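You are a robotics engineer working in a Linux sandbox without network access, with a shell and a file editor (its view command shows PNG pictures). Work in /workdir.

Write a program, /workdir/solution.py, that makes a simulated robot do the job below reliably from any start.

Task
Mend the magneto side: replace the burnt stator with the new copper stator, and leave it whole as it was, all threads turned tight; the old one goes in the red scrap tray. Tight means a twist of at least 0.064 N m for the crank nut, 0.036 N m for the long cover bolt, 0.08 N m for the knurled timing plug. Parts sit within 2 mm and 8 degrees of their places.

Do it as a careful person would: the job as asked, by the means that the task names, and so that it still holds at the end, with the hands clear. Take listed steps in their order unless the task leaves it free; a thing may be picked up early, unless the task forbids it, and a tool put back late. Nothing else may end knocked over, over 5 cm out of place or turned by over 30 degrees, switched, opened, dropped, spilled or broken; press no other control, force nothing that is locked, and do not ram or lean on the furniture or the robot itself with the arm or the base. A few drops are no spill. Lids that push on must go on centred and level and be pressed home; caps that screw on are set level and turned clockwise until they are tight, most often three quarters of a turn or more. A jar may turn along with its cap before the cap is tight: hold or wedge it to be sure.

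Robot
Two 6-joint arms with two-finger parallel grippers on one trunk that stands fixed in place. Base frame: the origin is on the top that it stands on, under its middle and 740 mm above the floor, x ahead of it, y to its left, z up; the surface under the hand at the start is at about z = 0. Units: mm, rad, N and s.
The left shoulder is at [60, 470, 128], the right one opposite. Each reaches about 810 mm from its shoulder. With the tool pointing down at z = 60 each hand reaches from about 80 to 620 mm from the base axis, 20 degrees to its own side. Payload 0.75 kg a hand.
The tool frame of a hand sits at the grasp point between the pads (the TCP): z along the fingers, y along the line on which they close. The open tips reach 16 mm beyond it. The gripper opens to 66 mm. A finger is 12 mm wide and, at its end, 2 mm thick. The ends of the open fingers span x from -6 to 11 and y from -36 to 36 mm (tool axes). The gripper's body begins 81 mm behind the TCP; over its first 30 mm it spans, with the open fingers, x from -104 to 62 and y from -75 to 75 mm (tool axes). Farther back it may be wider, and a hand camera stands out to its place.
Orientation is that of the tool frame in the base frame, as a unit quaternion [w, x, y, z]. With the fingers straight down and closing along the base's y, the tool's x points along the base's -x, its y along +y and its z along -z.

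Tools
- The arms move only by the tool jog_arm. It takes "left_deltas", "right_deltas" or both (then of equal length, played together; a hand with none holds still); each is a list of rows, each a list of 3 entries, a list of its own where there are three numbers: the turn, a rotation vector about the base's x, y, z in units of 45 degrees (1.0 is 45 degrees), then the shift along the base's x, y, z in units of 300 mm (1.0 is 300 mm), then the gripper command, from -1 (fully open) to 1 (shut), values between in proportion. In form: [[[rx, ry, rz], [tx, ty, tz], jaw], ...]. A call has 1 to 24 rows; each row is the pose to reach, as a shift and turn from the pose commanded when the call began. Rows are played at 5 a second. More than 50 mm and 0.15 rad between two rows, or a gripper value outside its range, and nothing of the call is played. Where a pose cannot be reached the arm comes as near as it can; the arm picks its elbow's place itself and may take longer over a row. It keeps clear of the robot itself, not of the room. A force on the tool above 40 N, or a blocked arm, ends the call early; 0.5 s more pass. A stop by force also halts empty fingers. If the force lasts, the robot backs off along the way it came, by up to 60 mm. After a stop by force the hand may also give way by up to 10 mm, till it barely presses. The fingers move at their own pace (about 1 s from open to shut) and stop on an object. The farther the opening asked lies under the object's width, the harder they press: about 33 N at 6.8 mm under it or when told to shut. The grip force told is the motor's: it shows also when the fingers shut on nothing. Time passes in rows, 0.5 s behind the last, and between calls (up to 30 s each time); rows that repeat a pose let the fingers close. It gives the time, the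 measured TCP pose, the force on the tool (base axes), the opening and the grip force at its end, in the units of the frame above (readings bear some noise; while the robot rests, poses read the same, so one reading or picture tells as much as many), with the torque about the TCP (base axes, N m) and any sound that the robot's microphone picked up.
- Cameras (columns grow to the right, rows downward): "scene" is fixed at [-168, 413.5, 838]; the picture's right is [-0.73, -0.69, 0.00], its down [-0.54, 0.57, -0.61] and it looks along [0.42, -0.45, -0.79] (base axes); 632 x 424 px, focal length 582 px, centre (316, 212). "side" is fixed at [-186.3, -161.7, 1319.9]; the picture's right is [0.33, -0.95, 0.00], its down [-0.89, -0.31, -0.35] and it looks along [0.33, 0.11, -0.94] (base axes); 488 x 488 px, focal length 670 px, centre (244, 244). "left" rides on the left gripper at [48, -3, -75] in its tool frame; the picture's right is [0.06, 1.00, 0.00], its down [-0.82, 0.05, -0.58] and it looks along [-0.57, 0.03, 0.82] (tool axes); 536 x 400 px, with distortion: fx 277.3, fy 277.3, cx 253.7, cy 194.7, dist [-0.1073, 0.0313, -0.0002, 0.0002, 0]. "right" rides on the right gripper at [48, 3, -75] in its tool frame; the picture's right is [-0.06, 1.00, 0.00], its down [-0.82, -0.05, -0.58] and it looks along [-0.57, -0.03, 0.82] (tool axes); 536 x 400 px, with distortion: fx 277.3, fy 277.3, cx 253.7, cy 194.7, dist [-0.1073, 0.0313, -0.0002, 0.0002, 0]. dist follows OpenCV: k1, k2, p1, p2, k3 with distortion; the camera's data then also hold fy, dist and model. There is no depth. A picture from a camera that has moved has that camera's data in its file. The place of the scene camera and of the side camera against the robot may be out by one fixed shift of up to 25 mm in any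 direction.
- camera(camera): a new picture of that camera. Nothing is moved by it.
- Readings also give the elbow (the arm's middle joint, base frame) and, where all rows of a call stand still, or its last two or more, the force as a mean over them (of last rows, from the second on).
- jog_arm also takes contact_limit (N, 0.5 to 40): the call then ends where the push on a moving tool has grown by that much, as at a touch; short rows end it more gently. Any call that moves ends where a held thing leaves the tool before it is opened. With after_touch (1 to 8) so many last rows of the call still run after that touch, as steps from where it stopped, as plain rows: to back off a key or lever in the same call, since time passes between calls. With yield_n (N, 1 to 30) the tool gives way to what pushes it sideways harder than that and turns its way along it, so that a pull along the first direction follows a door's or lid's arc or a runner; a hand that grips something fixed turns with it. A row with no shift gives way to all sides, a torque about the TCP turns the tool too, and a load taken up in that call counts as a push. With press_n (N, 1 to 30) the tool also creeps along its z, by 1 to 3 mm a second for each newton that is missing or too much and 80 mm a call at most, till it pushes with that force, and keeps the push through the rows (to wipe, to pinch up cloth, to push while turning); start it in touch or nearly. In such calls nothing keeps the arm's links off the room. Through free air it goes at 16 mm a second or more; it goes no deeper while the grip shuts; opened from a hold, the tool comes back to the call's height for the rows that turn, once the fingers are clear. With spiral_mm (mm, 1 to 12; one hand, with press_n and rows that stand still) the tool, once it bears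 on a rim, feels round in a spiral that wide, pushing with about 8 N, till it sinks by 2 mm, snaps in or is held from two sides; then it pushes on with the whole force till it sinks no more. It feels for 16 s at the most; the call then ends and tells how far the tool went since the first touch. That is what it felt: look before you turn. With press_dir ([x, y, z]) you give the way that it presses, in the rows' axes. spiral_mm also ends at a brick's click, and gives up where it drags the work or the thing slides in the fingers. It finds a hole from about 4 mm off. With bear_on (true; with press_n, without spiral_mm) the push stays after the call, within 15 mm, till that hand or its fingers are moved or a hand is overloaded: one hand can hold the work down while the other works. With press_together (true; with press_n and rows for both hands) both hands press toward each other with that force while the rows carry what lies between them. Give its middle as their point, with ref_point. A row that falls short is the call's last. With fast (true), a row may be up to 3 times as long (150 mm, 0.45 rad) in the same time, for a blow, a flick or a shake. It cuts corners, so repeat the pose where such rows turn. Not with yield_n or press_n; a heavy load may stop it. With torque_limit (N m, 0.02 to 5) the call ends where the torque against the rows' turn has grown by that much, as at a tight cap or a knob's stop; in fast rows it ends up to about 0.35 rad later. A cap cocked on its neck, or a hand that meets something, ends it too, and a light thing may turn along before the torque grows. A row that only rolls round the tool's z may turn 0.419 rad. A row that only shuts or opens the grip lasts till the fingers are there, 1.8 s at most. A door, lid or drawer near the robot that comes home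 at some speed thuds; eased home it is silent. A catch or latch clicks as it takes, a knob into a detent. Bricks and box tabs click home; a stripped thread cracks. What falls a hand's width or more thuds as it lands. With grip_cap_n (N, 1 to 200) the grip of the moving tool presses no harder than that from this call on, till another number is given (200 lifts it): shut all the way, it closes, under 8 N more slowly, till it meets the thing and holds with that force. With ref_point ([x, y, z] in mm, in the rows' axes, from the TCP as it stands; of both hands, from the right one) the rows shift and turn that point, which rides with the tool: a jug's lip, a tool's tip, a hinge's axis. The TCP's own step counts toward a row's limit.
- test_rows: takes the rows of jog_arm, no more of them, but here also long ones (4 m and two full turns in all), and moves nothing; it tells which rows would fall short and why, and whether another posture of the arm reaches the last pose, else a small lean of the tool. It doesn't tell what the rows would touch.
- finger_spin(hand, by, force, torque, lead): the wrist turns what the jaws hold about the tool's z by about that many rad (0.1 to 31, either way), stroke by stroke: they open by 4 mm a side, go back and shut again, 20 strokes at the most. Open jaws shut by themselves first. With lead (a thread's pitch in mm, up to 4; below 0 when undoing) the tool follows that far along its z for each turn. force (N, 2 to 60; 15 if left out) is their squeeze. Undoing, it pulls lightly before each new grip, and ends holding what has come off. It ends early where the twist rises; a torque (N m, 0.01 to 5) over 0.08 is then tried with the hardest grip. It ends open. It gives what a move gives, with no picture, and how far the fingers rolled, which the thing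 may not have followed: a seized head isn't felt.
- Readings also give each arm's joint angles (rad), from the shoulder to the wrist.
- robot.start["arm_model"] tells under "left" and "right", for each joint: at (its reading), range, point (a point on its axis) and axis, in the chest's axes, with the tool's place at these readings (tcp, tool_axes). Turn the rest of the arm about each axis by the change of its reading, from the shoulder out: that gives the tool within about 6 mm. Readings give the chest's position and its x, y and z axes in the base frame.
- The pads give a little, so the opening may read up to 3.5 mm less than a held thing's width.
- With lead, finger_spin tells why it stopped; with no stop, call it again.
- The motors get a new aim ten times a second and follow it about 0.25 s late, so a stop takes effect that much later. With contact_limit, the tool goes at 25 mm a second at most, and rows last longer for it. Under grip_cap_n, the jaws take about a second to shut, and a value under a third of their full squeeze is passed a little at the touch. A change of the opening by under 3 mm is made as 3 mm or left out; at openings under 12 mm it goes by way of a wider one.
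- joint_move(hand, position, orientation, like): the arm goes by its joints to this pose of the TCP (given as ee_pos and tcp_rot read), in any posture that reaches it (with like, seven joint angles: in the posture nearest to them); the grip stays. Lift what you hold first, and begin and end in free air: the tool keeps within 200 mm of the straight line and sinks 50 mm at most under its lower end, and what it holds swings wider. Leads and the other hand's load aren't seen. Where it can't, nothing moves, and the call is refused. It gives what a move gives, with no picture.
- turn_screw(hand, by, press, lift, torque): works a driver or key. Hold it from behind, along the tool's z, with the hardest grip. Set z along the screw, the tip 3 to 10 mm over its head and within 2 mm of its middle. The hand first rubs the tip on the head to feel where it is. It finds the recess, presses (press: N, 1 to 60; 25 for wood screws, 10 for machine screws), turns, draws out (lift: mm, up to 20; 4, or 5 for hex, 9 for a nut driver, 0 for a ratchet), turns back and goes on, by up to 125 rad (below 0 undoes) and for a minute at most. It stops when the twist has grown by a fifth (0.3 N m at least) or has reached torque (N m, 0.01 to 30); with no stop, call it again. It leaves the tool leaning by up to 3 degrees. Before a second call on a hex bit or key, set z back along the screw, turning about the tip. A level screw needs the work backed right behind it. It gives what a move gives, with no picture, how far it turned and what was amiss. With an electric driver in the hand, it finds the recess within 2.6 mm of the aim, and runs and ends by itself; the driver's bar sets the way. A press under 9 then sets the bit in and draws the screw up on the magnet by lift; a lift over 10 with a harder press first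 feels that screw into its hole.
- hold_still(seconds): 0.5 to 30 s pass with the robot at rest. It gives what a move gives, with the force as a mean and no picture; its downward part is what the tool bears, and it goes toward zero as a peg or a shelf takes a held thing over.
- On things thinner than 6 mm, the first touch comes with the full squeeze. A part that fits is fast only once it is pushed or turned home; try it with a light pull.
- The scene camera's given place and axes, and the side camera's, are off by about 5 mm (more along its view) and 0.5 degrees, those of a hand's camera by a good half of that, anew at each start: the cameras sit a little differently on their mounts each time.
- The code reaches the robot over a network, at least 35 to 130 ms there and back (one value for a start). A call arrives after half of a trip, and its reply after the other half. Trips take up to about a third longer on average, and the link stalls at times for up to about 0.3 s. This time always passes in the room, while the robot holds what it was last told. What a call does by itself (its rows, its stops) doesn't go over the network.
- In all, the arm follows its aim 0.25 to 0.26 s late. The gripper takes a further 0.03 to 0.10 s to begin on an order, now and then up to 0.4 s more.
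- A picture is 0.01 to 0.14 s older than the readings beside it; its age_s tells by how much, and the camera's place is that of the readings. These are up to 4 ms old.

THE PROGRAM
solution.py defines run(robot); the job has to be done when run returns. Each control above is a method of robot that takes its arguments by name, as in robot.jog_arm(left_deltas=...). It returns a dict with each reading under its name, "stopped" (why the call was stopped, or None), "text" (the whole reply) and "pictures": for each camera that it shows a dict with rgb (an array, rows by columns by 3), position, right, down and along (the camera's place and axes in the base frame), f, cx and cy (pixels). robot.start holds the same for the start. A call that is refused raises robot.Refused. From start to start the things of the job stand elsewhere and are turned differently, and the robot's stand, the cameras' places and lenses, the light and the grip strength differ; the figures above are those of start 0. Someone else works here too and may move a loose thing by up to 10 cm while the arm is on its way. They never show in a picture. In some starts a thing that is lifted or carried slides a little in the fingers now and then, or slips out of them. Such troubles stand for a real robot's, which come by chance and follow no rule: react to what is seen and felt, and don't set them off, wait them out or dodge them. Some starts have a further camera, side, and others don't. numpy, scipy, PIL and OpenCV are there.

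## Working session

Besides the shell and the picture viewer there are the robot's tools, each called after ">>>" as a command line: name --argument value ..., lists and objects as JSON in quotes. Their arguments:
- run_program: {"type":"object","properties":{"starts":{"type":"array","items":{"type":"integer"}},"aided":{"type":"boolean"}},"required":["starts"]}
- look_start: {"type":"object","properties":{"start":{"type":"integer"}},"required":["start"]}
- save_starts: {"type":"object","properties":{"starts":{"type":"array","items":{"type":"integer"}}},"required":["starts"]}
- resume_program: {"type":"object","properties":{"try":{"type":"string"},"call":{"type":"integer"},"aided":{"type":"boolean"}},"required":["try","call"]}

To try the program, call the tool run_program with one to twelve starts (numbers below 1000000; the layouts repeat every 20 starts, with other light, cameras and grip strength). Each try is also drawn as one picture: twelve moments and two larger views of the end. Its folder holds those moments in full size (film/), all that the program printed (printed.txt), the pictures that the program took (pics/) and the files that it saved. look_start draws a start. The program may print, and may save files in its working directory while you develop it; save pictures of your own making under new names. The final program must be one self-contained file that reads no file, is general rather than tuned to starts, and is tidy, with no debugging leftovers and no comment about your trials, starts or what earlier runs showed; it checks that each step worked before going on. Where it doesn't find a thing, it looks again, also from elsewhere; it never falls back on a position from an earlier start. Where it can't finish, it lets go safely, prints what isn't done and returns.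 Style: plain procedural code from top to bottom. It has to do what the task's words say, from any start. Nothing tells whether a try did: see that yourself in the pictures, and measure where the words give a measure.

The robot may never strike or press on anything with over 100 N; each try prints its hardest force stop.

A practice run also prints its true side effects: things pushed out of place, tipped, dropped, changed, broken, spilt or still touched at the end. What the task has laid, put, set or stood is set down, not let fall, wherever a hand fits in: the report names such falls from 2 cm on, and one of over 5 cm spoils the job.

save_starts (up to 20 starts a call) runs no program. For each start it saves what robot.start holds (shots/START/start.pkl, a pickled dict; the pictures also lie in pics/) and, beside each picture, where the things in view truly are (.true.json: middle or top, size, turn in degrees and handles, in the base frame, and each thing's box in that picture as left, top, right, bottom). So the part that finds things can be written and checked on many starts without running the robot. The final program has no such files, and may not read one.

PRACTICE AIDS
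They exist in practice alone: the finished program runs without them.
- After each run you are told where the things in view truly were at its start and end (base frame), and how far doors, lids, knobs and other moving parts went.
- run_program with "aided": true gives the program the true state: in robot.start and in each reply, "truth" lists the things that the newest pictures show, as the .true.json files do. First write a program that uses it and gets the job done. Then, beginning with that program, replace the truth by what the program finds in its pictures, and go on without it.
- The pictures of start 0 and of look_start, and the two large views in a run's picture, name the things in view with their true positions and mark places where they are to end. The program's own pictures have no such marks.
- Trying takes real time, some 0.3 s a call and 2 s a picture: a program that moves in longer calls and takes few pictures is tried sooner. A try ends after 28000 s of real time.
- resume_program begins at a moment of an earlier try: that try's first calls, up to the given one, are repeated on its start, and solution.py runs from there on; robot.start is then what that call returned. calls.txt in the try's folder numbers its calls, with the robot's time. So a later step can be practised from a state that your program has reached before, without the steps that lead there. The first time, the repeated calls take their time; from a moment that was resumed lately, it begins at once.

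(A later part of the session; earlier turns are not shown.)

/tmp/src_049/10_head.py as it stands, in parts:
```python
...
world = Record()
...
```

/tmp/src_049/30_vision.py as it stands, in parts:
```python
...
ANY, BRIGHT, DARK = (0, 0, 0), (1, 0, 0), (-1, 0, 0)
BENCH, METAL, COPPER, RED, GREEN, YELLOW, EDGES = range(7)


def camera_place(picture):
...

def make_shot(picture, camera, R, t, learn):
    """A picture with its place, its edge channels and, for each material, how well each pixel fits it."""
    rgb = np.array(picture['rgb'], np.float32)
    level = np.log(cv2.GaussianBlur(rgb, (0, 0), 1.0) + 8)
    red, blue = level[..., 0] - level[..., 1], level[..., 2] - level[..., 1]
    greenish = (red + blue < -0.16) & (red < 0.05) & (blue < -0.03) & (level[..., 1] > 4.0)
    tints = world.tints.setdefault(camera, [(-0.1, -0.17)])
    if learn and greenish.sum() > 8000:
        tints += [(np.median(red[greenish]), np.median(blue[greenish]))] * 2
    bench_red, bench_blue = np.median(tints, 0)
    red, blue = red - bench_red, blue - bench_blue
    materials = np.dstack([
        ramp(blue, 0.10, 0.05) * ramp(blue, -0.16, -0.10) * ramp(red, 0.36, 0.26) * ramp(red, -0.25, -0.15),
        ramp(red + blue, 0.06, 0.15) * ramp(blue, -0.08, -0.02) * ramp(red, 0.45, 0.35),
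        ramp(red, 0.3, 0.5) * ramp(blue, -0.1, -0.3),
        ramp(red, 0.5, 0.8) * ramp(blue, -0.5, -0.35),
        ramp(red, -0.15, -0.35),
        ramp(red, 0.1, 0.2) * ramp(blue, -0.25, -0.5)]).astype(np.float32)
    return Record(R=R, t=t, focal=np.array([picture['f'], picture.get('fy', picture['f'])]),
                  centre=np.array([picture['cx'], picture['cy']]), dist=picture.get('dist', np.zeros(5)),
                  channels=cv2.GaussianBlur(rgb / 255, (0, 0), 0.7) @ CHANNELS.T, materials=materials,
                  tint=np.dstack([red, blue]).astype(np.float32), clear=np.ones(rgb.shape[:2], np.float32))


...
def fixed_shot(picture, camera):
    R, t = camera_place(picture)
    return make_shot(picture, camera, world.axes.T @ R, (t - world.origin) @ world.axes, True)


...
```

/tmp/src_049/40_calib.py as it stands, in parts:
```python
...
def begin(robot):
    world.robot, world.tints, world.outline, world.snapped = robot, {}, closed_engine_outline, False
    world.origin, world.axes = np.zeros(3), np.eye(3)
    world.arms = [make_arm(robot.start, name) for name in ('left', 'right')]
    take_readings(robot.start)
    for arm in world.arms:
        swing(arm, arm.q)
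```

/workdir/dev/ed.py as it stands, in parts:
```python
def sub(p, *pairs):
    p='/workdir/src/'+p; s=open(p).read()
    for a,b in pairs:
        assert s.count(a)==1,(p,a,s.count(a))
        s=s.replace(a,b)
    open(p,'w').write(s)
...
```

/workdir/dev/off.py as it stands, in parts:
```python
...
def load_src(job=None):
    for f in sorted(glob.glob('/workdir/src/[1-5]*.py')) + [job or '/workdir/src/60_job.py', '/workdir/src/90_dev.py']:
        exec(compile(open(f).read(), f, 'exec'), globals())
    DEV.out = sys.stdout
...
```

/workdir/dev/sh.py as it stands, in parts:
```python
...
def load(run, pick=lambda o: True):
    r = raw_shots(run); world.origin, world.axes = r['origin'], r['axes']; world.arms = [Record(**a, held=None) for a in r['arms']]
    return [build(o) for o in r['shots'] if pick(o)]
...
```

View /tmp/w/c.png

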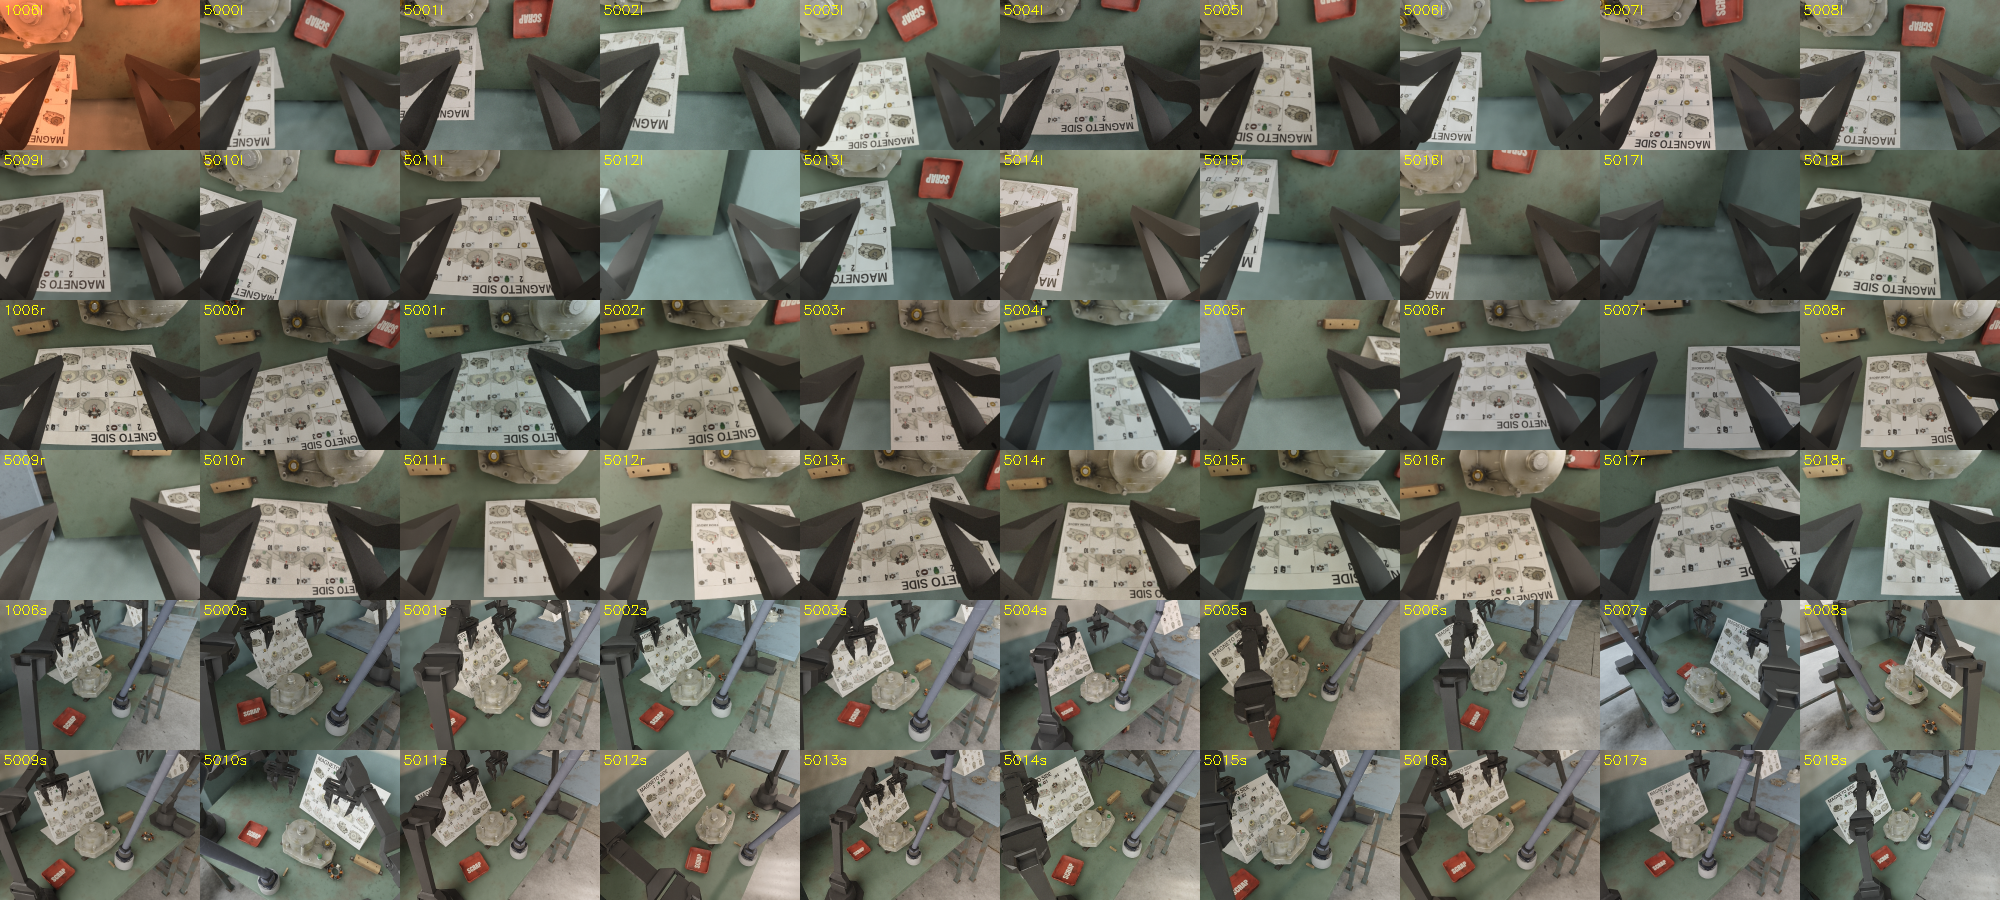

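>>> save_starts --starts '[5020,5021,5022,5023,5024,5025,5026,5027,5028,5029,5030,5031,5032,5033,5034,5035,5036,5037,5038,5039]'

```text
shots/5020: start.pkl, pics/000_scene.true.json, pics/000_right.true.json, pics/000_left.true.json, pics/000_side.true.json
shots/5021: start.pkl, pics/000_scene.true.json, pics/000_right.true.json, pics/000_left.true.json, pics/000_side.true.json
shots/5022: start.pkl, pics/000_scene.true.json, pics/000_right.true.json, pics/000_left.true.json, pics/000_side.true.json
shots/5023: start.pkl, pics/000_scene.true.json, pics/000_right.true.json, pics/000_left.true.json, pics/000_side.true.json
shots/5024: start.pkl, pics/000_scene.true.json, pics/000_right.true.json, pics/000_left.true.json, pics/000_side.true.json
shots/5025: start.pkl, pics/000_scene.true.json, pics/000_right.true.json, pics/000_left.true.json, pics/000_side.true.json
shots/5026: start.pkl, pics/000_scene.true.json, pics/000_right.true.json, pics/000_left.true.json, pics/000_side.true.json
shots/5027: start.pkl, pics/000_scene.true.json, pics/000_right.true.json, pics/000_left.true.json, pics/000_side.true.json
shots/5028: start.pkl, pics/000_scene.true.json, pics/000_right.true.json, pics/000_left.true.json, pics/000_side.true.json
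shots/5029: start.pkl, pics/000_scene.true.json, pics/000_right.true.json, pics/000_left.true.json, pics/000_side.true.json
shots/5030: start.pkl, pics/000_scene.true.json, pics/000_right.true.json, pics/000_left.true.json, pics/000_side.true.json
shots/5031: start.pkl, pics/000_scene.true.json, pics/000_right.true.json, pics/000_left.true.json, pics/000_side.true.json
shots/5032: start.pkl, pics/000_scene.true.json, pics/000_right.true.json, pics/000_left.true.json, pics/000_side.true.json
shots/5033: start.pkl, pics/000_scene.true.json, pics/000_right.true.json, pics/000_left.true.json, pics/000_side.true.json
shots/5034: start.pkl, pics/000_scene.true.json, pics/000_right.true.json, pics/000_left.true.json, pics/000_side.true.json
shots/5035: start.pkl, pics/000_scene.true.json, pics/000_right.true.json, pics/000_left.true.json, pics/000_side.true.json
shots/5036: start.pkl, pics/000_scene.true.json, pics/000_right.true.json, pics/000_left.true.json, pics/000_side.true.json
shots/5037: start.pkl, pics/000_scene.true.json, pics/000_right.true.json, pics/000_left.true.json, pics/000_side.true.json
shots/5038: start.pkl, pics/000_scene.true.json, pics/000_right.true.json, pics/000_left.true.json, pics/000_side.true.json
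shots/5039: start.pkl, pics/000_scene.true.json, pics/000_right.true.json, pics/000_left.true.json, pics/000_side.true.json
```

>>> save_starts --starts '[5040,5041,5042,5043,5044,5045,5046,5047,5048,5049,5050,5051,5052,5053,5054,5055,5056,5057,5058,5059]'

```text
shots/5040: start.pkl, pics/000_scene.true.json, pics/000_right.true.json, pics/000_left.true.json, pics/000_side.true.json
shots/5041: start.pkl, pics/000_scene.true.json, pics/000_right.true.json, pics/000_left.true.json, pics/000_side.true.json
shots/5042: start.pkl, pics/000_scene.true.json, pics/000_right.true.json, pics/000_left.true.json, pics/000_side.true.json
shots/5043: start.pkl, pics/000_scene.true.json, pics/000_right.true.json, pics/000_left.true.json, pics/000_side.true.json
shots/5044: start.pkl, pics/000_scene.true.json, pics/000_right.true.json, pics/000_left.true.json, pics/000_side.true.json
shots/5045: start.pkl, pics/000_scene.true.json, pics/000_right.true.json, pics/000_left.true.json, pics/000_side.true.json
shots/5046: start.pkl, pics/000_scene.true.json, pics/000_right.true.json, pics/000_left.true.json, pics/000_side.true.json
shots/5047: start.pkl, pics/000_scene.true.json, pics/000_right.true.json, pics/000_left.true.json, pics/000_side.true.json
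shots/5048: start.pkl, pics/000_scene.true.json, pics/000_right.true.json, pics/000_left.true.json, pics/000_side.true.json
shots/5049: start.pkl, pics/000_scene.true.json, pics/000_right.true.json, pics/000_left.true.json, pics/000_side.true.json
shots/5050: start.pkl, pics/000_scene.true.json, pics/000_right.true.json, pics/000_left.true.json, pics/000_side.true.json
shots/5051: start.pkl, pics/000_scene.true.json, pics/000_right.true.json, pics/000_left.true.json, pics/000_side.true.json
shots/5052: start.pkl, pics/000_scene.true.json, pics/000_right.true.json, pics/000_left.true.json, pics/000_side.true.json
shots/5053: start.pkl, pics/000_scene.true.json, pics/000_right.true.json, pics/000_left.true.json, pics/000_side.true.json
shots/5054: start.pkl, pics/000_scene.true.json, pics/000_right.true.json, pics/000_left.true.json, pics/000_side.true.json
shots/5055: start.pkl, pics/000_scene.true.json, pics/000_right.true.json, pics/000_left.true.json, pics/000_side.true.json
shots/5056: start.pkl, pics/000_scene.true.json, pics/000_right.true.json, pics/000_left.true.json, pics/000_side.true.json
shots/5057: start.pkl, pics/000_scene.true.json, pics/000_right.true.json, pics/000_left.true.json, pics/000_side.true.json
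shots/5058: start.pkl, pics/000_scene.true.json, pics/000_right.true.json, pics/000_left.true.json, pics/000_side.true.json
shots/5059: start.pkl, pics/000_scene.true.json, pics/000_right.true.json, pics/000_left.true.json, pics/000_side.true.json
```

>>> save_starts --starts '[5060,5061,5062,5063,5064,5065,5066,5067,5068,5069,5070,5071,5072,5073,5074,5075,5076,5077,5078,5079]'

```text
shots/5060: start.pkl, pics/000_scene.true.json, pics/000_right.true.json, pics/000_left.true.json, pics/000_side.true.json
shots/5061: start.pkl, pics/000_scene.true.json, pics/000_right.true.json, pics/000_left.true.json, pics/000_side.true.json
shots/5062: start.pkl, pics/000_scene.true.json, pics/000_right.true.json, pics/000_left.true.json, pics/000_side.true.json
shots/5063: start.pkl, pics/000_scene.true.json, pics/000_right.true.json, pics/000_left.true.json, pics/000_side.true.json
shots/5064: start.pkl, pics/000_scene.true.json, pics/000_right.true.json, pics/000_left.true.json, pics/000_side.true.json
shots/5065: start.pkl, pics/000_scene.true.json, pics/000_right.true.json, pics/000_left.true.json, pics/000_side.true.json
shots/5066: start.pkl, pics/000_scene.true.json, pics/000_right.true.json, pics/000_left.true.json, pics/000_side.true.json
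shots/5067: start.pkl, pics/000_scene.true.json, pics/000_right.true.json, pics/000_left.true.json, pics/000_side.true.json
shots/5068: start.pkl, pics/000_scene.true.json, pics/000_right.true.json, pics/000_left.true.json, pics/000_side.true.json
shots/5069: start.pkl, pics/000_scene.true.json, pics/000_right.true.json, pics/000_left.true.json, pics/000_side.true.json
shots/5070: start.pkl, pics/000_scene.true.json, pics/000_right.true.json, pics/000_left.true.json, pics/000_side.true.json
shots/5071: start.pkl, pics/000_scene.true.json, pics/000_right.true.json, pics/000_left.true.json, pics/000_side.true.json
shots/5072: start.pkl, pics/000_scene.true.json, pics/000_right.true.json, pics/000_left.true.json, pics/000_side.true.json
shots/5073: start.pkl, pics/000_scene.true.json, pics/000_right.true.json, pics/000_left.true.json, pics/000_side.true.json
shots/5074: start.pkl, pics/000_scene.true.json, pics/000_right.true.json, pics/000_left.true.json, pics/000_side.true.json
shots/5075: start.pkl, pics/000_scene.true.json, pics/000_right.true.json, pics/000_left.true.json, pics/000_side.true.json
shots/5076: start.pkl, pics/000_scene.true.json, pics/000_right.true.json, pics/000_left.true.json, pics/000_side.true.json
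shots/5077: start.pkl, pics/000_scene.true.json, pics/000_right.true.json, pics/000_left.true.json, pics/000_side.true.json
shots/5078: start.pkl, pics/000_scene.true.json, pics/000_right.true.json, pics/000_left.true.json, pics/000_side.true.json
shots/5079: start.pkl, pics/000_scene.true.json, pics/000_right.true.json, pics/000_left.true.json, pics/000_side.true.json
```

>>> save_starts --starts '[5080,5081,5082,5083,5084,5085,5086,5087,5088,5089,5090,5091,5092,5093,5094,5095,5096,5097,5098,5099]'

```text
shots/5080: start.pkl, pics/000_scene.true.json, pics/000_right.true.json, pics/000_left.true.json, pics/000_side.true.json
shots/5081: start.pkl, pics/000_scene.true.json, pics/000_right.true.json, pics/000_left.true.json, pics/000_side.true.json
shots/5082: start.pkl, pics/000_scene.true.json, pics/000_right.true.json, pics/000_left.true.json, pics/000_side.true.json
shots/5083: start.pkl, pics/000_scene.true.json, pics/000_right.true.json, pics/000_left.true.json, pics/000_side.true.json
shots/5084: start.pkl, pics/000_scene.true.json, pics/000_right.true.json, pics/000_left.true.json, pics/000_side.true.json
shots/5085: start.pkl, pics/000_scene.true.json, pics/000_right.true.json, pics/000_left.true.json, pics/000_side.true.json
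shots/5086: start.pkl, pics/000_scene.true.json, pics/000_right.true.json, pics/000_left.true.json, pics/000_side.true.json
shots/5087: start.pkl, pics/000_scene.true.json, pics/000_right.true.json, pics/000_left.true.json, pics/000_side.true.json
shots/5088: start.pkl, pics/000_scene.true.json, pics/000_right.true.json, pics/000_left.true.json, pics/000_side.true.json
shots/5089: start.pkl, pics/000_scene.true.json, pics/000_right.true.json, pics/000_left.true.json, pics/000_side.true.json
shots/5090: start.pkl, pics/000_scene.true.json, pics/000_right.true.json, pics/000_left.true.json, pics/000_side.true.json
shots/5091: start.pkl, pics/000_scene.true.json, pics/000_right.true.json, pics/000_left.true.json, pics/000_side.true.json
shots/5092: start.pkl, pics/000_scene.true.json, pics/000_right.true.json, pics/000_left.true.json, pics/000_side.true.json
shots/5093: start.pkl, pics/000_scene.true.json, pics/000_right.true.json, pics/000_left.true.json, pics/000_side.true.json
shots/5094: start.pkl, pics/000_scene.true.json, pics/000_right.true.json, pics/000_left.true.json, pics/000_side.true.json
shots/5095: start.pkl, pics/000_scene.true.json, pics/000_right.true.json, pics/000_left.true.json, pics/000_side.true.json
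shots/5096: start.pkl, pics/000_scene.true.json, pics/000_right.true.json, pics/000_left.true.json, pics/000_side.true.json
shots/5097: start.pkl, pics/000_scene.true.json, pics/000_right.true.json, pics/000_left.true.json, pics/000_side.true.json
shots/5098: start.pkl, pics/000_scene.true.json, pics/000_right.true.json, pics/000_left.true.json, pics/000_side.true.json
shots/5099: start.pkl, pics/000_scene.true.json, pics/000_right.true.json, pics/000_left.true.json, pics/000_side.true.json
```

```bash
cd /workdir; cat > /tmp/w/cast2.py <<'E'
import glob,sys,numpy as np,cv2,os
fs=sorted(glob.glob('shots/*/pics/000_*.png')+glob.glob('runs/*/pics/000_*.png'))
seen=set(); out=[]
for f in fs:
    s=f.split('/')[1].split('start')[-1]; cam=os.path.basename(f)[4:-4]
    if (s,cam) in seen or '_' in cam or '.' in cam: continue
    seen.add((s,cam))
    im=cv2.imread(f)[...,::-1].astype(np.float32); l=np.log(cv2.GaussianBlur(im,(0,0),1)+8)
    g=im[...,1]; noise=np.median(np.abs(cv2.Laplacian(g,-1)))
    sharp=np.percentile(np.abs(cv2.Laplacian(cv2.GaussianBlur(g,(0,0),0.7),-1)),99.5)/np.percentile(g,95)
    out.append((s,cam,np.median(l[...,0]-l[...,1]),np.median(l[...,2]-l[...,1]),np.median(g),(im>=254).any(2).mean(),noise,sharp,f))
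for cam in ('left','right','scene','side'):
    o=[x for x in out if x[1]==cam]; a=np.array([x[2:8] for x in o]); print(cam,len(o))
    for i,n in enumerate(['red','blue','level','sat','noise','sharp']):
        k=np.argsort(a[:,i]); print('  ',n,np.round(np.percentile(a[:,i],[5,50,95]),2),'low',[(o[j][0],round(float(a[j,i]),2)) for j in k[:3]],'high',[(o[j][0],round(float(a[j,i]),2)) for j in k[-4:]])
E
python /tmp/w/cast2.py
```

```text
left 173
   red [-0.08  0.01  0.05] low [('5087', -0.14), ('5012', -0.14), ('5017', -0.13)] high [('5042', 0.07), ('5035', 0.07), ('5070', 0.08), ('1006', 0.45)]
   blue [-0.15 -0.1  -0.05] low [('1006', -0.42), ('15', -0.17), ('0', -0.16)] high [('5012', -0.04), ('5044', -0.04), ('5077', -0.04), ('215', -0.03)]
   level [ 82.6  99.  120. ] low [('1011', 73.0), ('15', 77.0), ('5065', 77.0)] high [('5032', 124.0), ('5020', 126.0), ('5076', 132.0), ('5012', 140.0)]
   sat [0. 0. 0.] low [('8', 0.0), ('10', 0.0), ('16', 0.0)] high [('5078', 0.02), ('313', 0.03), ('5054', 0.03), ('1006', 0.07)]
   noise [2. 3. 5.] low [('1', 2.0), ('109', 2.0), ('111', 2.0)] high [('12', 6.0), ('5071', 6.0), ('5072', 6.0), ('5086', 6.0)]
   sharp [0.12 0.2  0.29] low [('5087', 0.07), ('5037', 0.08), ('317', 0.09)] high [('5045', 0.31), ('5044', 0.31), ('5064', 0.31), ('5072', 0.33)]
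right 173
   red [-0.08  0.02  0.08] low [('109', -0.12), ('108', -0.12), ('5095', -0.12)] high [('5089', 0.09), ('8', 0.1), ('5088', 0.11), ('5071', 0.12)]
   blue [-0.14 -0.1  -0.04] low [('5071', -0.19), ('5052', -0.16), ('5054', -0.16)] high [('5024', -0.02), ('5032', -0.02), ('108', -0.01), ('5077', 0.01)]
   level [ 75.6  98.  132.8] low [('19', 65.0), ('5054', 70.0), ('5089', 70.0)] high [('5085', 141.0), ('5035', 147.0), ('131', 148.0), ('115', 149.0)]
   sat [0. 0. 0.] low [('8', 0.0), ('10', 0.0), ('16', 0.0)] high [('5085', 0.01), ('5053', 0.03), ('311', 0.04), ('17', 0.14)]
   noise [2. 3. 6.] low [('2', 2.0), ('1', 2.0), ('3', 2.0)] high [('5065', 6.0), ('5059', 6.0), ('5060', 6.0), ('5098', 6.0)]
   sharp [0.12 0.21 0.29] low [('5005', 0.1), ('104', 0.1), ('5095', 0.1)] high [('119', 0.3), ('5086', 0.31), ('16', 0.32), ('5040', 0.34)]
scene 173
   red [-0.05  0.    0.05] low [('108', -0.08), ('5095', -0.07), ('3', -0.07)] high [('5034', 0.08), ('5048', 0.09), ('5079', 0.09), ('219', 0.1)]
   blue [-0.13 -0.08 -0.03] low [('219', -0.18), ('5090', -0.14), ('5093', -0.14)] high [('5044', -0.01), ('5089', -0.0), ('5049', -0.0), ('108', 0.01)]
   level [ 96.6 111.  132.4] low [('5000', 85.0), ('12', 89.0), ('5050', 92.0)] high [('5049', 141.0), ('214', 145.0), ('117', 160.0), ('5057', 163.0)]
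   sat [0. 0. 0.] low [('2', 0.0), ('3', 0.0), ('5', 0.0)] high [('5070', 0.01), ('210', 0.01), ('117', 0.08), ('5057', 0.1)]
   noise [3. 4. 6.] low [('5084', 2.0), ('5090', 2.0), ('5085', 2.0)] high [('5092', 6.0), ('5014', 7.0), ('5066', 7.0), ('5081', 7.0)]
   sharp [0.22 0.31 0.41] low [('127', 0.21), ('5027', 0.21), ('101', 0.21)] high [('308', 0.43), ('18', 0.43), ('5024', 0.43), ('118', 0.45)]
side 173
   red [-0.05  0.01  0.05] low [('5095', -0.14), ('5047', -0.07), ('5083', -0.07)] high [('5032', 0.07), ('5005', 0.07), ('5061', 0.07), ('318', 0.07)]
   blue [-0.16 -0.1  -0.05] low [('318', -0.19), ('131', -0.17), ('1', -0.17)] high [('5086', -0.04), ('207', -0.04), ('108', -0.03), ('5095', 0.02)]
   level [ 96. 110. 130.] low [('5096', 87.0), ('5001', 89.0), ('207', 91.0)] high [('5022', 133.0), ('5081', 133.0), ('5063', 135.0), ('5060', 138.0)]
   sat [0. 0. 0.] low [('5', 0.0), ('3', 0.0), ('104', 0.0)] high [('127', 0.0), ('118', 0.0), ('317', 0.0), ('5032', 0.01)]
   noise [3. 4. 6.] low [('1007', 2.0), ('5001', 2.0), ('5039', 2.0)] high [('118', 7.0), ('8', 7.0), ('117', 7.0), ('5096', 7.0)]
   sharp [0.24 0.32 0.45] low [('115', 0.23), ('307', 0.23), ('5076', 0.23)] high [('313', 0.47), ('200', 0.49), ('5013', 0.5), ('11', 0.5)]
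```

```bash
cd /workdir; ls runs/050_start1006/pics | head -40 | tr '\n' ' '; cat > /tmp/w/c3.py <<'E'
import glob,numpy as np,cv2
fs=sorted(glob.glob('runs/050_start1006/pics/*_left.png'))[:6]
ims=[cv2.imread(f) for f in fs]
bal=[np.clip(im*np.exp([0.36,0,-0.45]),0,255).astype(np.uint8) for im in ims]
for im in ims:
    a=im[330:380,20:60].reshape(-1,3); b=im[300:380,440:500].reshape(-1,3)
    print(np.median(a,0),np.median(b,0),(im[...,2]>=254).mean(), np.percentile(im.reshape(-1,3),[0.1,99.9],axis=0).tolist())
cv2.imwrite('/tmp/w/c.png',np.vstack([np.hstack(ims[:3]),np.hstack(bal[:3])]))
E
python /tmp/w/c3.py
```

```text
000_left.json 000_left.png 000_right.json 000_right.png 000_scene.json 000_scene.png 000_side.json 000_side.png 007_left.json 007_left.png 009_left.json 009_left.png 012_left.json 012_left.png 014_left.json 014_left.png 016_left.json 016_left.png 019_left.json 019_left.png 022_left.json 022_left.png 024_left.json 024_left.png 027_left.json 027_left.png 029_left.json 029_left.png 032_left.json 032_left.png 034_left.json 034_left.png 036_left.json 036_left.png 039_left.json 039_left.png [20.  33.5 67. ] [30. 47. 92.] 0.07191231343283581 [[8.0, 21.0, 47.0], [138.0, 184.0, 255.0]]
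[16. 28. 57.] [18. 31. 63.] 0.08140391791044777 [[0.0, 12.0, 32.0], [127.0, 171.0, 255.0]]
[ 9. 18. 41.] [18. 31. 62.] 0.16263526119402985 [[0.0, 10.0, 29.0], [138.0, 189.0, 255.0]]
[10. 20. 43.] [15. 26. 55.] 0.07104944029850746 [[0.0, 9.0, 28.0], [120.0, 164.0, 255.0]]
[14. 24. 50.] [17. 32. 65.] 0.10364738805970149 [[0.0, 16.0, 40.0], [132.0, 173.0, 255.0]]
[21. 35. 67.] [20. 35. 70.] 0.13174440298507462 [[2.0, 13.0, 33.0], [139.0, 186.0, 255.0]]
```

View /tmp/w/c.png

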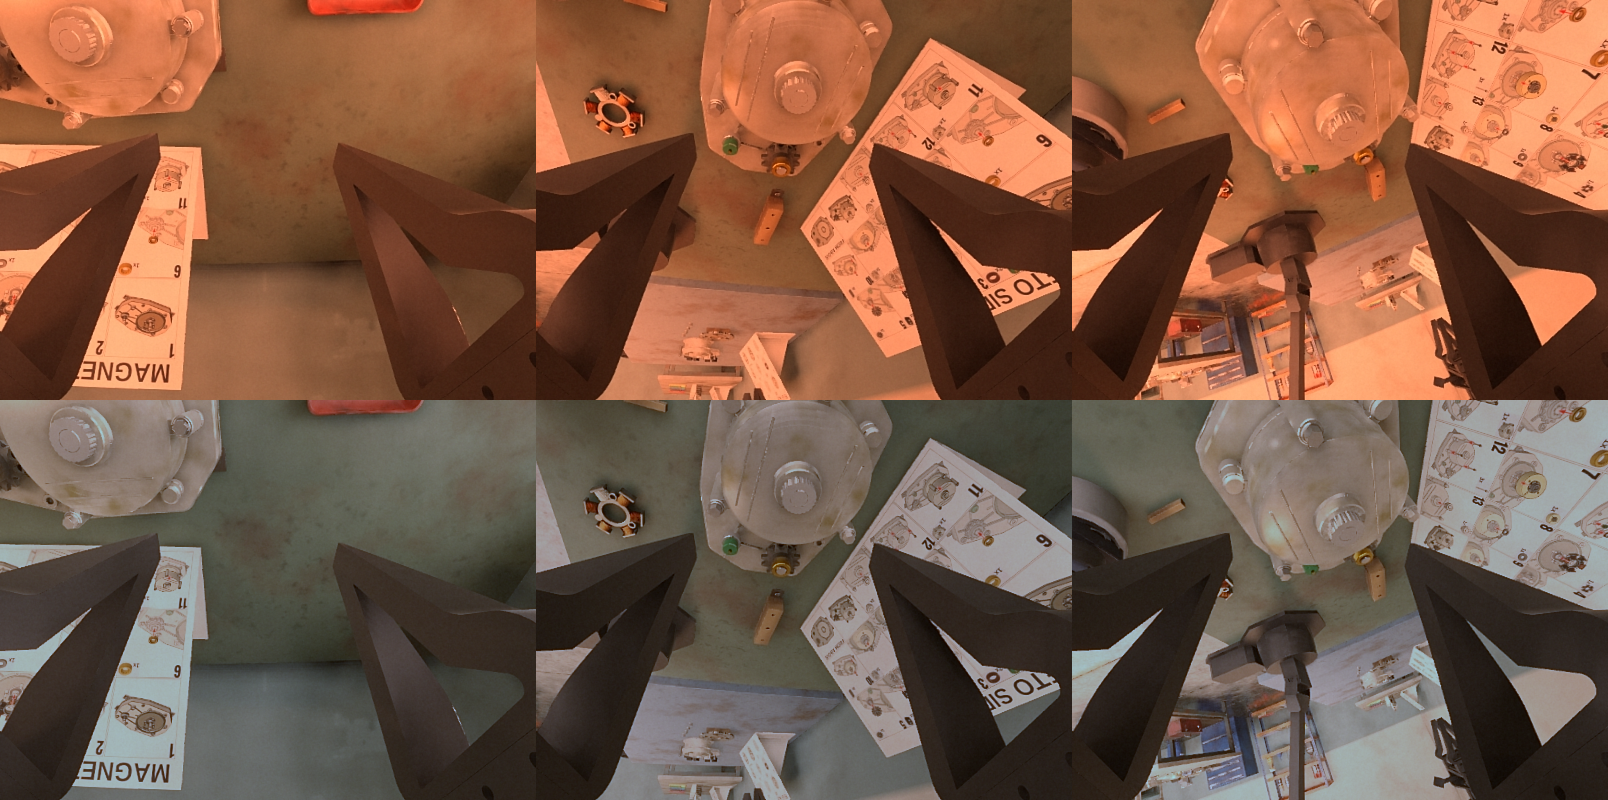

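```bash
cd /workdir; cat > /tmp/w/c4.py <<'E'
import glob,numpy as np,cv2,os
def lv(f,o=8):
    im=cv2.imread(f)[...,::-1].astype(np.float32); l=np.log(cv2.GaussianBlur(im,(0,0),1)+o); return l[...,0]-l[...,1],l[...,2]-l[...,1],l[...,1]
seen=set(); R=[]
for d in sorted(glob.glob('runs/*_start*')):
    s=d.split('start')[-1]
    for cam in ('left','right'):
        fs=sorted(glob.glob(f'{d}/pics/*_{cam}.png'),key=lambda f:int(os.path.basename(f).split('_')[0]))
        if (s,cam) in seen or len(fs)<14 or s=='1006' or not fs[0].endswith('000_'+cam+'.png'): continue
        seen.add((s,cam)); T=[]; M=[]
        for f in fs[1:8]:
            r,b,g=lv(f); m=(r+b<-0.16)&(r<0.05)&(b<-0.03)&(g>4)
            if m.sum()>8000: T.append((np.median(r[m]),np.median(b[m])))
            M.append((np.median(r),np.median(b)))
        if not T: print('none',d,cam); continue
        r,b,g=lv(fs[0],14); dark=g<np.percentile(g,20); bright=g>np.percentile(g,90)
        R.append([*np.median(T,0),np.median(r),np.median(b),np.median(r[dark]),np.median(b[dark]),np.median(r[bright]),np.median(b[bright]),*np.median(M,0),len(T)])
R=np.array(R); np.set_printoptions(precision=3,suppress=True); print(len(R),'mean',R.mean(0)); print('raw',R[:,:2].std(0),R[:,:2].min(0),R[:,:2].max(0))
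for i,n in enumerate(['median','dark','bright','median of several']):
    e=R[:,:2]-R[:,2+2*i:4+2*i]; print(n,e.mean(0),e.std(0),e.min(0),e.max(0))
print(np.bincount(R[:,-1].astype(int)))
E
python /tmp/w/c4.py
```

```text
116 mean [-0.077 -0.158  0.005 -0.092  0.037 -0.085  0.011 -0.044  0.025 -0.101
  7.   ]
raw [0.029 0.028] [-0.138 -0.218] [-0.007 -0.089]
median [-0.082 -0.067] [0.032 0.014] [-0.122 -0.102] [ 0.028 -0.03 ]
dark [-0.114 -0.073] [0.013 0.018] [-0.134 -0.132] [-0.059 -0.022]
bright [-0.088 -0.115] [0.03 0.02] [-0.13 -0.16] [ 0.014 -0.029]
median of several [-0.102 -0.057] [0.011 0.012] [-0.127 -0.09 ] [-0.063 -0.028]
[  0   0   0   0   0   0   0 116]
```

```bash
cd /workdir; cat > /tmp/w/e.py <<'E'
exec(open('/workdir/dev/ed.py').read())
sub('30_vision.py',('''def make_shot(picture, camera, R, t, learn):
    """A picture with its place, its edge channels and, for each material, how well each pixel fits it."""
    rgb = np.array(picture['rgb'], np.float32)
''','''def balanced(picture, camera):
    """A picture without its camera's colour cast, which shows in its darkest fifth: the grey of the robot itself."""
    raw = np.array(picture['rgb'], np.float32)
    if camera not in world.gains:
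        dark = raw[raw.sum(2) <= np.percentile(raw.sum(2), 20)].mean(0) + GAMMA_OFFSET
        world.gains[camera] = ROBOT_GREY * dark[1] / dark
    rgb = np.maximum((raw + GAMMA_OFFSET) * world.gains[camera] - GAMMA_OFFSET, 0)
    # A channel that has run into its limit is taken to be no weaker than the others.
    return np.where(raw > 252, rgb.max(2, keepdims=True), rgb)


def make_shot(picture, camera, R, t, learn):
    """A picture with its place, its edge channels and, for each material, how well each pixel fits it."""
    rgb = balanced(picture, camera)
'''),('''BENCH, METAL, COPPER, RED, GREEN, YELLOW, EDGES = range(7)
''','''BENCH, METAL, COPPER, RED, GREEN, YELLOW, EDGES = range(7)
ROBOT_GREY, GAMMA_OFFSET = np.array([1.04, 1, 0.92], np.float32), 14
'''))
sub('40_calib.py',('''    world.robot, world.tints, world.outline, world.snapped = robot, {}, closed_engine_outline, False
    world.origin, world.axes = np.zeros(3), np.eye(3)
''','''    world.robot, world.outline, world.snapped = robot, closed_engine_outline, False
    world.origin, world.axes, world.gains, world.tints = np.zeros(3), np.eye(3), {}, {}
'''))
E
python /tmp/w/e.py; ./build.sh
cat > /tmp/w/c5.py <<'E'
exec(open('/workdir/dev/off.py').read()); load_src()
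res={}
for d in sorted(glob.glob('/workdir/shots/*')):
    st=pickle.load(open(d+'/start.pkl','rb')); world.origin, world.axes, world.gains, world.tints = np.zeros(3), np.eye(3), {}, {}
    for cam,p in st['pictures'].items():
        s=fixed_shot(p,cam); res.setdefault(cam,[]).append([*np.log(world.gains[cam][[0,2]]),*np.median(world.tints[cam],0),len(world.tints[cam])])
for cam,a in res.items():
    a=np.array(a); print(cam,np.round(np.percentile(a,[0,5,50,95,100],axis=0).T,2).tolist())
E
python /tmp/w/c5.py
```

```text
scene [[-0.08, -0.04, 0.03, 0.09, 0.12], [-0.07, -0.05, 0.0, 0.07, 0.08], [-0.13, -0.11, -0.07, -0.04, -0.02], [-0.19, -0.17, -0.15, -0.13, -0.12], [3.0, 3.0, 3.0, 3.0, 3.0]]
right [[-0.1, -0.05, 0.01, 0.06, 0.12], [-0.1, -0.04, 0.01, 0.06, 0.07], [-0.11, -0.1, -0.07, -0.05, -0.03], [-0.22, -0.21, -0.17, -0.14, -0.12], [3.0, 3.0, 3.0, 3.0, 3.0]]
left [[-0.49, -0.05, 0.02, 0.07, 0.1], [-0.06, -0.03, 0.01, 0.07, 0.3], [-0.11, -0.11, -0.09, -0.06, -0.01], [-0.18, -0.18, -0.14, -0.12, -0.09], [3.0, 3.0, 3.0, 3.0, 3.0]]
side [[-0.06, -0.03, 0.02, 0.1, 0.21], [-0.07, -0.04, 0.01, 0.07, 0.11], [-0.1, -0.09, -0.07, -0.04, -0.02], [-0.22, -0.18, -0.15, -0.13, -0.12], [3.0, 3.0, 3.0, 3.0, 3.0]]
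```

```bash
cd /workdir; cat runs/049_start1005/printed.txt; wc -l runs/049_start1005/calls.txt; head -3 runs/049_start1005/calls.txt | cut -c1-300; ls runs/049_start1005 runs/049_start1005/film; ls runs/049_start1005/pics/*.png | xargs -n1 basename | sort -n | tr '\n' ' '; echo; cat runs/049_start1009/printed.txt;  ls runs/049_start1009/pics/*.png | xargs -n1 basename | sort -n | tail -40 | tr '\n' ' '
```

```text
Trying again, because the washer left the fingers.
Trying again, because the washer left the fingers.
Trying again, because the washer left the fingers.
Stopped because the washer could not be moved. Not done: refit the washer; refit and tighten the crank nut; refit the cover; tighten the cover bolts; tighten the timing plug
1102 runs/049_start1005/calls.txt
1 0.8 s joint_move
2 1.5 s joint_move
3 3.5 s joint_move
runs/049_start1005:
calls.txt
film
film.png
pics
printed.txt
solution.py

runs/049_start1005/film:
00_0s.png
01_52s.png
02_100s.png
03_166s.png
04_267s.png
05_418s.png
06_646s.png
07_799s.png
08_985s.png
09_1216s.png
10_1500s.png
11_1829s.png
000_left.png 000_right.png 000_scene.png 000_side.png 007_left.png 009_left.png 012_left.png 014_left.png 017_left.png 019_left.png 022_left.png 026_right.png 028_right.png 030_right.png 033_right.png 035_right.png 037_right.png 040_right.png 044_left.png 046_left.png 048_left.png 050_left.png 053_right.png 055_right.png 058_right.png 060_right.png 065_left.png 134_left.png 203_left.png 266_left.png 294_left.png 297_left.png 302_left.png 305_left.png 308_left.png 312_left.png 317_left.png 384_left.png 421_left.png 449_left.png 453_left.png 470_left.png 482_left.png 490_right.png 494_right.png 498_right.png 504_right.png 507_right.png 512_right.png 536_right.png 542_left.png 545_left.png 550_left.png 553_left.png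 557_left.png 561_left.png 566_left.png 583_left.png 589_left.png 593_left.png 601_left.png 607_left.png 620_left.png 623_left.png 626_left.png 629_left.png 633_left.png 637_left.png 640_left.png 643_left.png 646_left.png 649_left.png 651_left.png 655_left.png 660_left.png 662_left.png 665_left.png 670_left.png 672_left.png 675_left.png 681_left.png 683_left.png 686_left.png 689_left.png 691_left.png 693_left.png 695_left.png 697_left.png 700_left.png 706_left.png 736_left.png 738_left.png 741_left.png 744_left.png 749_left.png 755_left.png 762_left.png 765_left.png 768_left.png 772_left.png 774_left.png 779_left.png 784_left.png 792_left.png 796_left.png 800_left.png 804_left.png 808_left.png 812_left.png 827_left.png 831_left.png 834_left.png 838_left.png 842_left.png 849_left.png 853_left.png 857_left.png 861_left.png 865_left.png 873_left.png 886_left.png 889_left.png 892_left.png 896_left.png 901_left.png 906_left.png 921_left.png 924_left.png 927_left.png 931_left.png 937_left.png 945_left.png 949_left.png 953_left.png 958_left.png 962_left.png 969_left.png 973_left.png 977_left.png 981_left.png 985_left.png 997_left.png 1010_left.png 1013_left.png 1016_left.png 1020_left.png 1024_left.png 1033_left.png 1064_left.png 1074_left.png 1077_left.png 1079_left.png 1083_left.png 1087_left.png 1097_left.png 1128_left.png 1143_left.png 1146_left.png 1149_left.png 1153_left.png 1157_left.png 1160_left.png 
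Trying again, because the flywheel does not go into its place as it is held.
Stopped because the crank nut was not found. Not done: refit and tighten the crank nut; refit the cover; tighten the cover bolts; tighten the timing plug
1021_left.png 1023_left.png 1025_left.png 1029_left.png 1033_left.png 1036_left.png 1041_left.png 1043_left.png 1045_left.png 1048_left.png 1053_left.png 1061_left.png 1067_left.png 1069_left.png 1071_left.png 1074_left.png 1079_left.png 1086_left.png 1088_left.png 1091_left.png 1094_left.png 1098_left.png 1101_left.png 1108_left.png 1110_left.png 1112_left.png 1115_left.png 1119_left.png 1124_left.png 1126_left.png 1129_left.png 1132_left.png 1134_left.png 1137_left.png 1143_left.png 1146_left.png 1149_left.png 1151_left.png 1153_left.png 1156_left.png 
```

```bash
cd /workdir; cat src/20_arm.py | sed -n '95,307p'
```

```text
def nearest_arm(p):
    return min(world.arms, key=lambda arm: reach(arm, p))


def upright(arm, p, angle=0.0):
    """Tool axes that point straight down at p with the last joint at about this angle."""
    return spin(heading(p - shoulder(arm)) + arm.side * (angle - arm.calibration[5])) @ DOWN


def stretch(arm, p, R):
    """The distance from the shoulder to the wrist, which is about 604 mm with the elbow straight."""
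    return np.linalg.norm(p - 196 * R[:, 2] - shoulder(arm) - 128 * UP)


def body_corners(p, R):
    """The outermost points of the gripper's rails, camera and rear box."""
    rows = ((-104, 22), (-70, 22), (-32, 76), (32, 76), (64, 20))
    return np.array([[x, y, -110] for x, half in rows for y in (-half, 0, half)]) @ R.T + p


def finger_corners(p, R, opening):
    """Points on the outer edges of the fingers, which widen toward their roots."""
    return np.array([[x, way * (opening / 2 + 2 + 0.435 * up), 16 - up] for way in (-1, 1)
                     for up in (0, 10, 25, 42, 60, 80) for x in (-2 - 0.35 * up, 8 + 0.2 * up)]) @ R.T + p


def clears_pole(p, R):
    return span((body_corners(p, R) - pole()).T).min() > POLE_RADIUS + 14


# ---------------------------------------------------------------- arm control

def call(control, **arguments):
    """Use a control of the robot and take in the readings that it gives."""
    reply = getattr(world.robot, control)(**arguments)
    if 'left_ee_pos' in reply:
        take_readings(reply)
    world.snapped |= 'snap' in reply['text']
    return reply


def take_readings(reply):
    """The joint angles read coarsely, so the finer tool pose is used to refine them."""
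    trust = np.array([12.0] * 3 + [1000.0] * 3)
    for arm in world.arms:
        q = np.array(reply[arm.name + '_joint angles'])[JOINTS]
        p, R, J = forward(arm, q)
        read = from_quaternion(reply[arm.name + '_tcp_rot'])
        miss, J = np.r_[reply[arm.name + '_ee_pos'] - p, turn_vector(read @ R.T)] * trust, J * trust[:, None]
        arm.q = q + np.linalg.solve(J.T @ J + 2500 ** 2 * np.eye(6), J.T @ miss)
        arm.width = reply[arm.name + '_grip_width']


def play(arm, q):
    """How far a command must lead each joint to move it down and up, and how far the joint sags."""
    levers = weight_levers(arm, q)
    out = -levers[1]
    sag = np.array([0, 15 * out, 8, 0, 0, 0]) / 1000 - levers * arm.load / 300 * [0, 1, 1, 1, 1, 0]
    return np.array([2, 18 * out, 8, 0, 1, 0]) / 1000, np.array([2, 11 * out, 7, 0, 1, 0]) / 1000, sag


def swing(arm, q):
    """Go to these readings by the joints. This also makes the commanded pose known again."""
    aim = q - play(arm, q)[2]
    p, R, _ = forward(arm, aim)
    call('joint_move', hand=arm.name, position=p.tolist(), orientation=quaternion(R).tolist(),
         like=np.insert(aim, 2, 0).tolist())
    arm.aim, arm.parked = aim, False


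def jog(arm, steps, end, **options):
    """Play (turn, shift) steps that end at the joint command `end`. After a stop, relax in place."""
    rows = [[(w / (np.pi / 4)).tolist(), (shift / 300).tolist(), arm.jaw] for w, shift in steps]
    reply = call('jog_arm', **{arm.name + '_deltas': rows}, **options)
    arm.aim, arm.parked = end, False
    if 'out of reach' in reply['text']:
        reply = {**reply, 'stopped': 'out of reach'}
    if reply['stopped']:
        arm.aim = arm.q
        try:
            swing(arm, arm.q)
        except world.robot.Refused:
            pass
    if arm.held and arm.width < arm.held.widths[0] - 1.5:
        raise Lost(f'the {arm.held.name} left the fingers')
    return reply


def send(arm, aims, **options):
    """Command the joints through these aims, in rows of an allowed length."""
    path, last = [], arm.aim
    for aim in aims:
        (p0, R0, _), (p1, R1, _) = forward(arm, last), forward(arm, aim)
        count = int(max(np.linalg.norm(p1 - p0) / 46, np.linalg.norm(turn_vector(R1 @ R0.T)) / 0.14)) + 1
        path += [last + (aim - last) * (i + 1) / count for i in range(count)]
        last = aim
    for first in range(0, len(path), 20):
        p0, R0, _ = forward(arm, arm.aim)
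        part = path[first:first + 20]
        steps = [(turn_vector(R @ R0.T), p - p0) for p, R, _ in (forward(arm, aim) for aim in part)]
        reply = jog(arm, steps, part[-1], **options)
        if reply['stopped']:
            break
    return reply


def glide(arm, p, R, step=35.0):
    """Move straight to a pose. The commands lead each joint by its friction and end half relaxed."""
    p0, R0 = pose(arm)
    tilt, rolled = np.cross(R0[:, 2], R[:, 2]), readings_for(arm, p, R)[5] - arm.q[5]
    tilt /= np.sinc(np.arccos(min(R0[:, 2] @ R[:, 2], 1)) / np.pi)
    count = int(max(np.linalg.norm(p - p0), 300 * np.linalg.norm(tilt), 300 * abs(rolled)) / step) + 1
    at = q = arm.q
    lead, aims = arm.aim - at + play(arm, at)[2], []
    for share in np.arange(1, count + 1) / count:
        q = readings_for(arm, p0 + (p - p0) * share, turn(tilt * share) @ R0, q)
        q[5] = arm.q[5] + rolled * share
        down, up, sag = play(arm, q)
        moves = np.abs(q - at) > 0.001
        lead = np.where(moves, np.where(q > at, up, -down), lead / 2)
        at = np.where(moves, q, at)
        aims.append(at + lead - sag)
    return send(arm, aims + [aims[-1], at + lead / 2 - sag])


def settle(arm, p, R, within=0.7, height_within=1.0):
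    """Close in on a pose, as far as may be by the free-running wrist. False if it is worth another go."""
    more, last, bias = np.zeros(6), np.zeros(6), np.zeros(6)
    to_base = np.kron(np.eye(2), world.axes)
    for _ in range(12):
        q, (p0, R0) = arm.q, pose(arm)
        miss = to_base @ np.r_[p - p0, turn_vector(R @ R0.T)]
        if span(miss) < within and abs(miss[2]) < height_within and np.linalg.norm(miss[3:]) < 0.75 * DEG:
            return True
        wanted, J = readings_for(arm, p, R) - q, forward(arm, q)[2]
        moves = (np.arange(6) == 0) & (np.abs(wanted) > 0.0015)
        weights = np.array([1, 1, 0, 70, 70, 70])
        rest = miss - J @ (wanted * moves)
        trim = np.linalg.lstsq(J[:, 3:] * weights[:, None], rest * weights, rcond=None)[0]
        rest = rest - J[:, 3:] @ trim
        if abs(rest[2]) > 0.9 * height_within or np.linalg.norm(rest[3:]) > 0.5 * DEG:
            moves[1:3], trim = np.abs(wanted[1:3]) > 0.001, wanted[3:]
        down, up, sag = play(arm, q)
        more = np.where(moves & (wanted * last > 0), more + 0.002 * (np.abs(wanted) > 0.6 * np.abs(last)), 0)
        last = wanted * moves
        friction = np.maximum(np.where(wanted > 0, up, down) - [.0005, .003, .003, 0, 0, 0], 0)
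        lead = np.sign(last) * (friction + more * [0.5, 1, 1, 0, 0, 0])
        goal = q + 0.6 * last + np.r_[0, 0, 0, trim]
        if send(arm, [goal - sag + bias + lead] * 2 + [goal - sag + bias + 0.4 * lead] * 2)['stopped']:
            return True
        bias[3:] = np.clip(bias[3:] + 0.25 * np.clip(goal - arm.q, -0.008, 0.008)[3:], -0.006, 0.006)
    return span(p - pose(arm)[0]) < 1.5 * within


def go(arm, p, R, **tolerances):
    """Move to a pose and close in on it. False if something is in the way."""
    for _ in range(2):
        if glide(arm, p, R)['stopped'] or settle(arm, p, R, **tolerances):
            break
    return np.linalg.norm(p - pose(arm)[0]) < 5


def rise(arm, by):
    p, R = pose(arm)
    return glide(arm, p + by * UP, R, 20)


def lower(arm, p, R, depth):
    """Step down until something bears the tool, at most this far below p. Gives the height above p."""
    rates = np.linalg.solve(forward(arm, arm.q)[2], np.r_[UP, 0, 0, 0])
    step = np.clip(0.01 / np.abs(rates[1:3]).max(), 2, 4)
    for z in np.arange(pose(arm)[0][2] - step, p[2] - depth - step, -step):
        reply = glide(arm, p * FLAT + z * UP, R)
        if reply['stopped'] or pose(arm)[0][2] > z + step * (0.5 if reply[arm.name + '_force'][2] > 12 else 1):
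            break
    return pose(arm)[0][2] - p[2]


def plunge(arm, p, R):
    """Go down to a pose in one brisk stroke. Gives the height above it at which the tool ends."""
    deep, end = (readings_for(arm, p - depth * UP, R) for depth in (7, 2))
    down, up, sag = play(arm, end)
    lead = np.where(end > arm.q, up, -down) * (np.abs(end - arm.q) > 0.001)
    send(arm, [deep + lead - sag, end + lead - sag, end + lead - sag, end + lead / 2 - sag])
    return pose(arm)[0][2] - p[2]


def press(arm, q, newtons):
    """Lean on the joints from these readings, so that the tool pushes down with about this force."""
    aim = q - play(arm, q)[2] - forward(arm, q)[2][2] * newtons / 150e3
    return send(arm, [arm.aim + (aim - arm.aim) * share for share in (0.3, 0.6, 1, 1, 1)])


def roll(arm, angle, pace=0.4, **options):
    """Turn only the last joint, to this angle."""
    change = angle - arm.aim[5]
    count = int(abs(change) / pace) + 1
    axis, start = forward(arm, arm.aim)[2][3:, 5], arm.aim
    for first in range(0, count, 24):
        rows = range(1, min(24, count - first) + 1)
        steps = [(axis * change * row / count, np.zeros(3)) for row in rows]
        reply = jog(arm, steps, np.r_[start[:5], start[5] + change * (first + rows[-1]) / count], **options)
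        if reply['stopped']:
            break
    return reply


def jaws(arm, width, **options):
    """Open the fingers to this width; 0 shuts them."""
    arm.jaw = float(np.clip(1 - width / 33, -1, 1))
    return jog(arm, [(np.zeros(3), np.zeros(3))], arm.aim, **options)
```

```bash
cd /workdir; cat > /tmp/w/ms.py <<'E'
import sys,glob,cv2,numpy as np
# ms.py out run cols width n...
out,run,cols,w=sys.argv[1],sys.argv[2],int(sys.argv[3]),int(sys.argv[4]); ims=[]
for n in sys.argv[5:]:
    f=[f for f in glob.glob(f'/workdir/runs/{run}/pics/{int(n):03d}_*.png')][0]
    im=cv2.imread(f); im=cv2.resize(im,(w,w*400//536),interpolation=cv2.INTER_AREA); cv2.putText(im,n,(3,14),0,0.5,(0,255,255),1); ims.append(im)
while len(ims)%cols: ims.append(ims[0]*0)
cv2.imwrite(out,np.vstack([np.hstack(ims[i:i+cols]) for i in range(0,len(ims),cols)]))
E
python /tmp/w/ms.py /tmp/w/c.png 049_start1005 6 330 601 607 620 623 626 629 633 700 706 736 738 741 744 749 755 762 765 768 772 774 779 784 792 796 800 804 808 812 827 831
```

```text
(no output)
```

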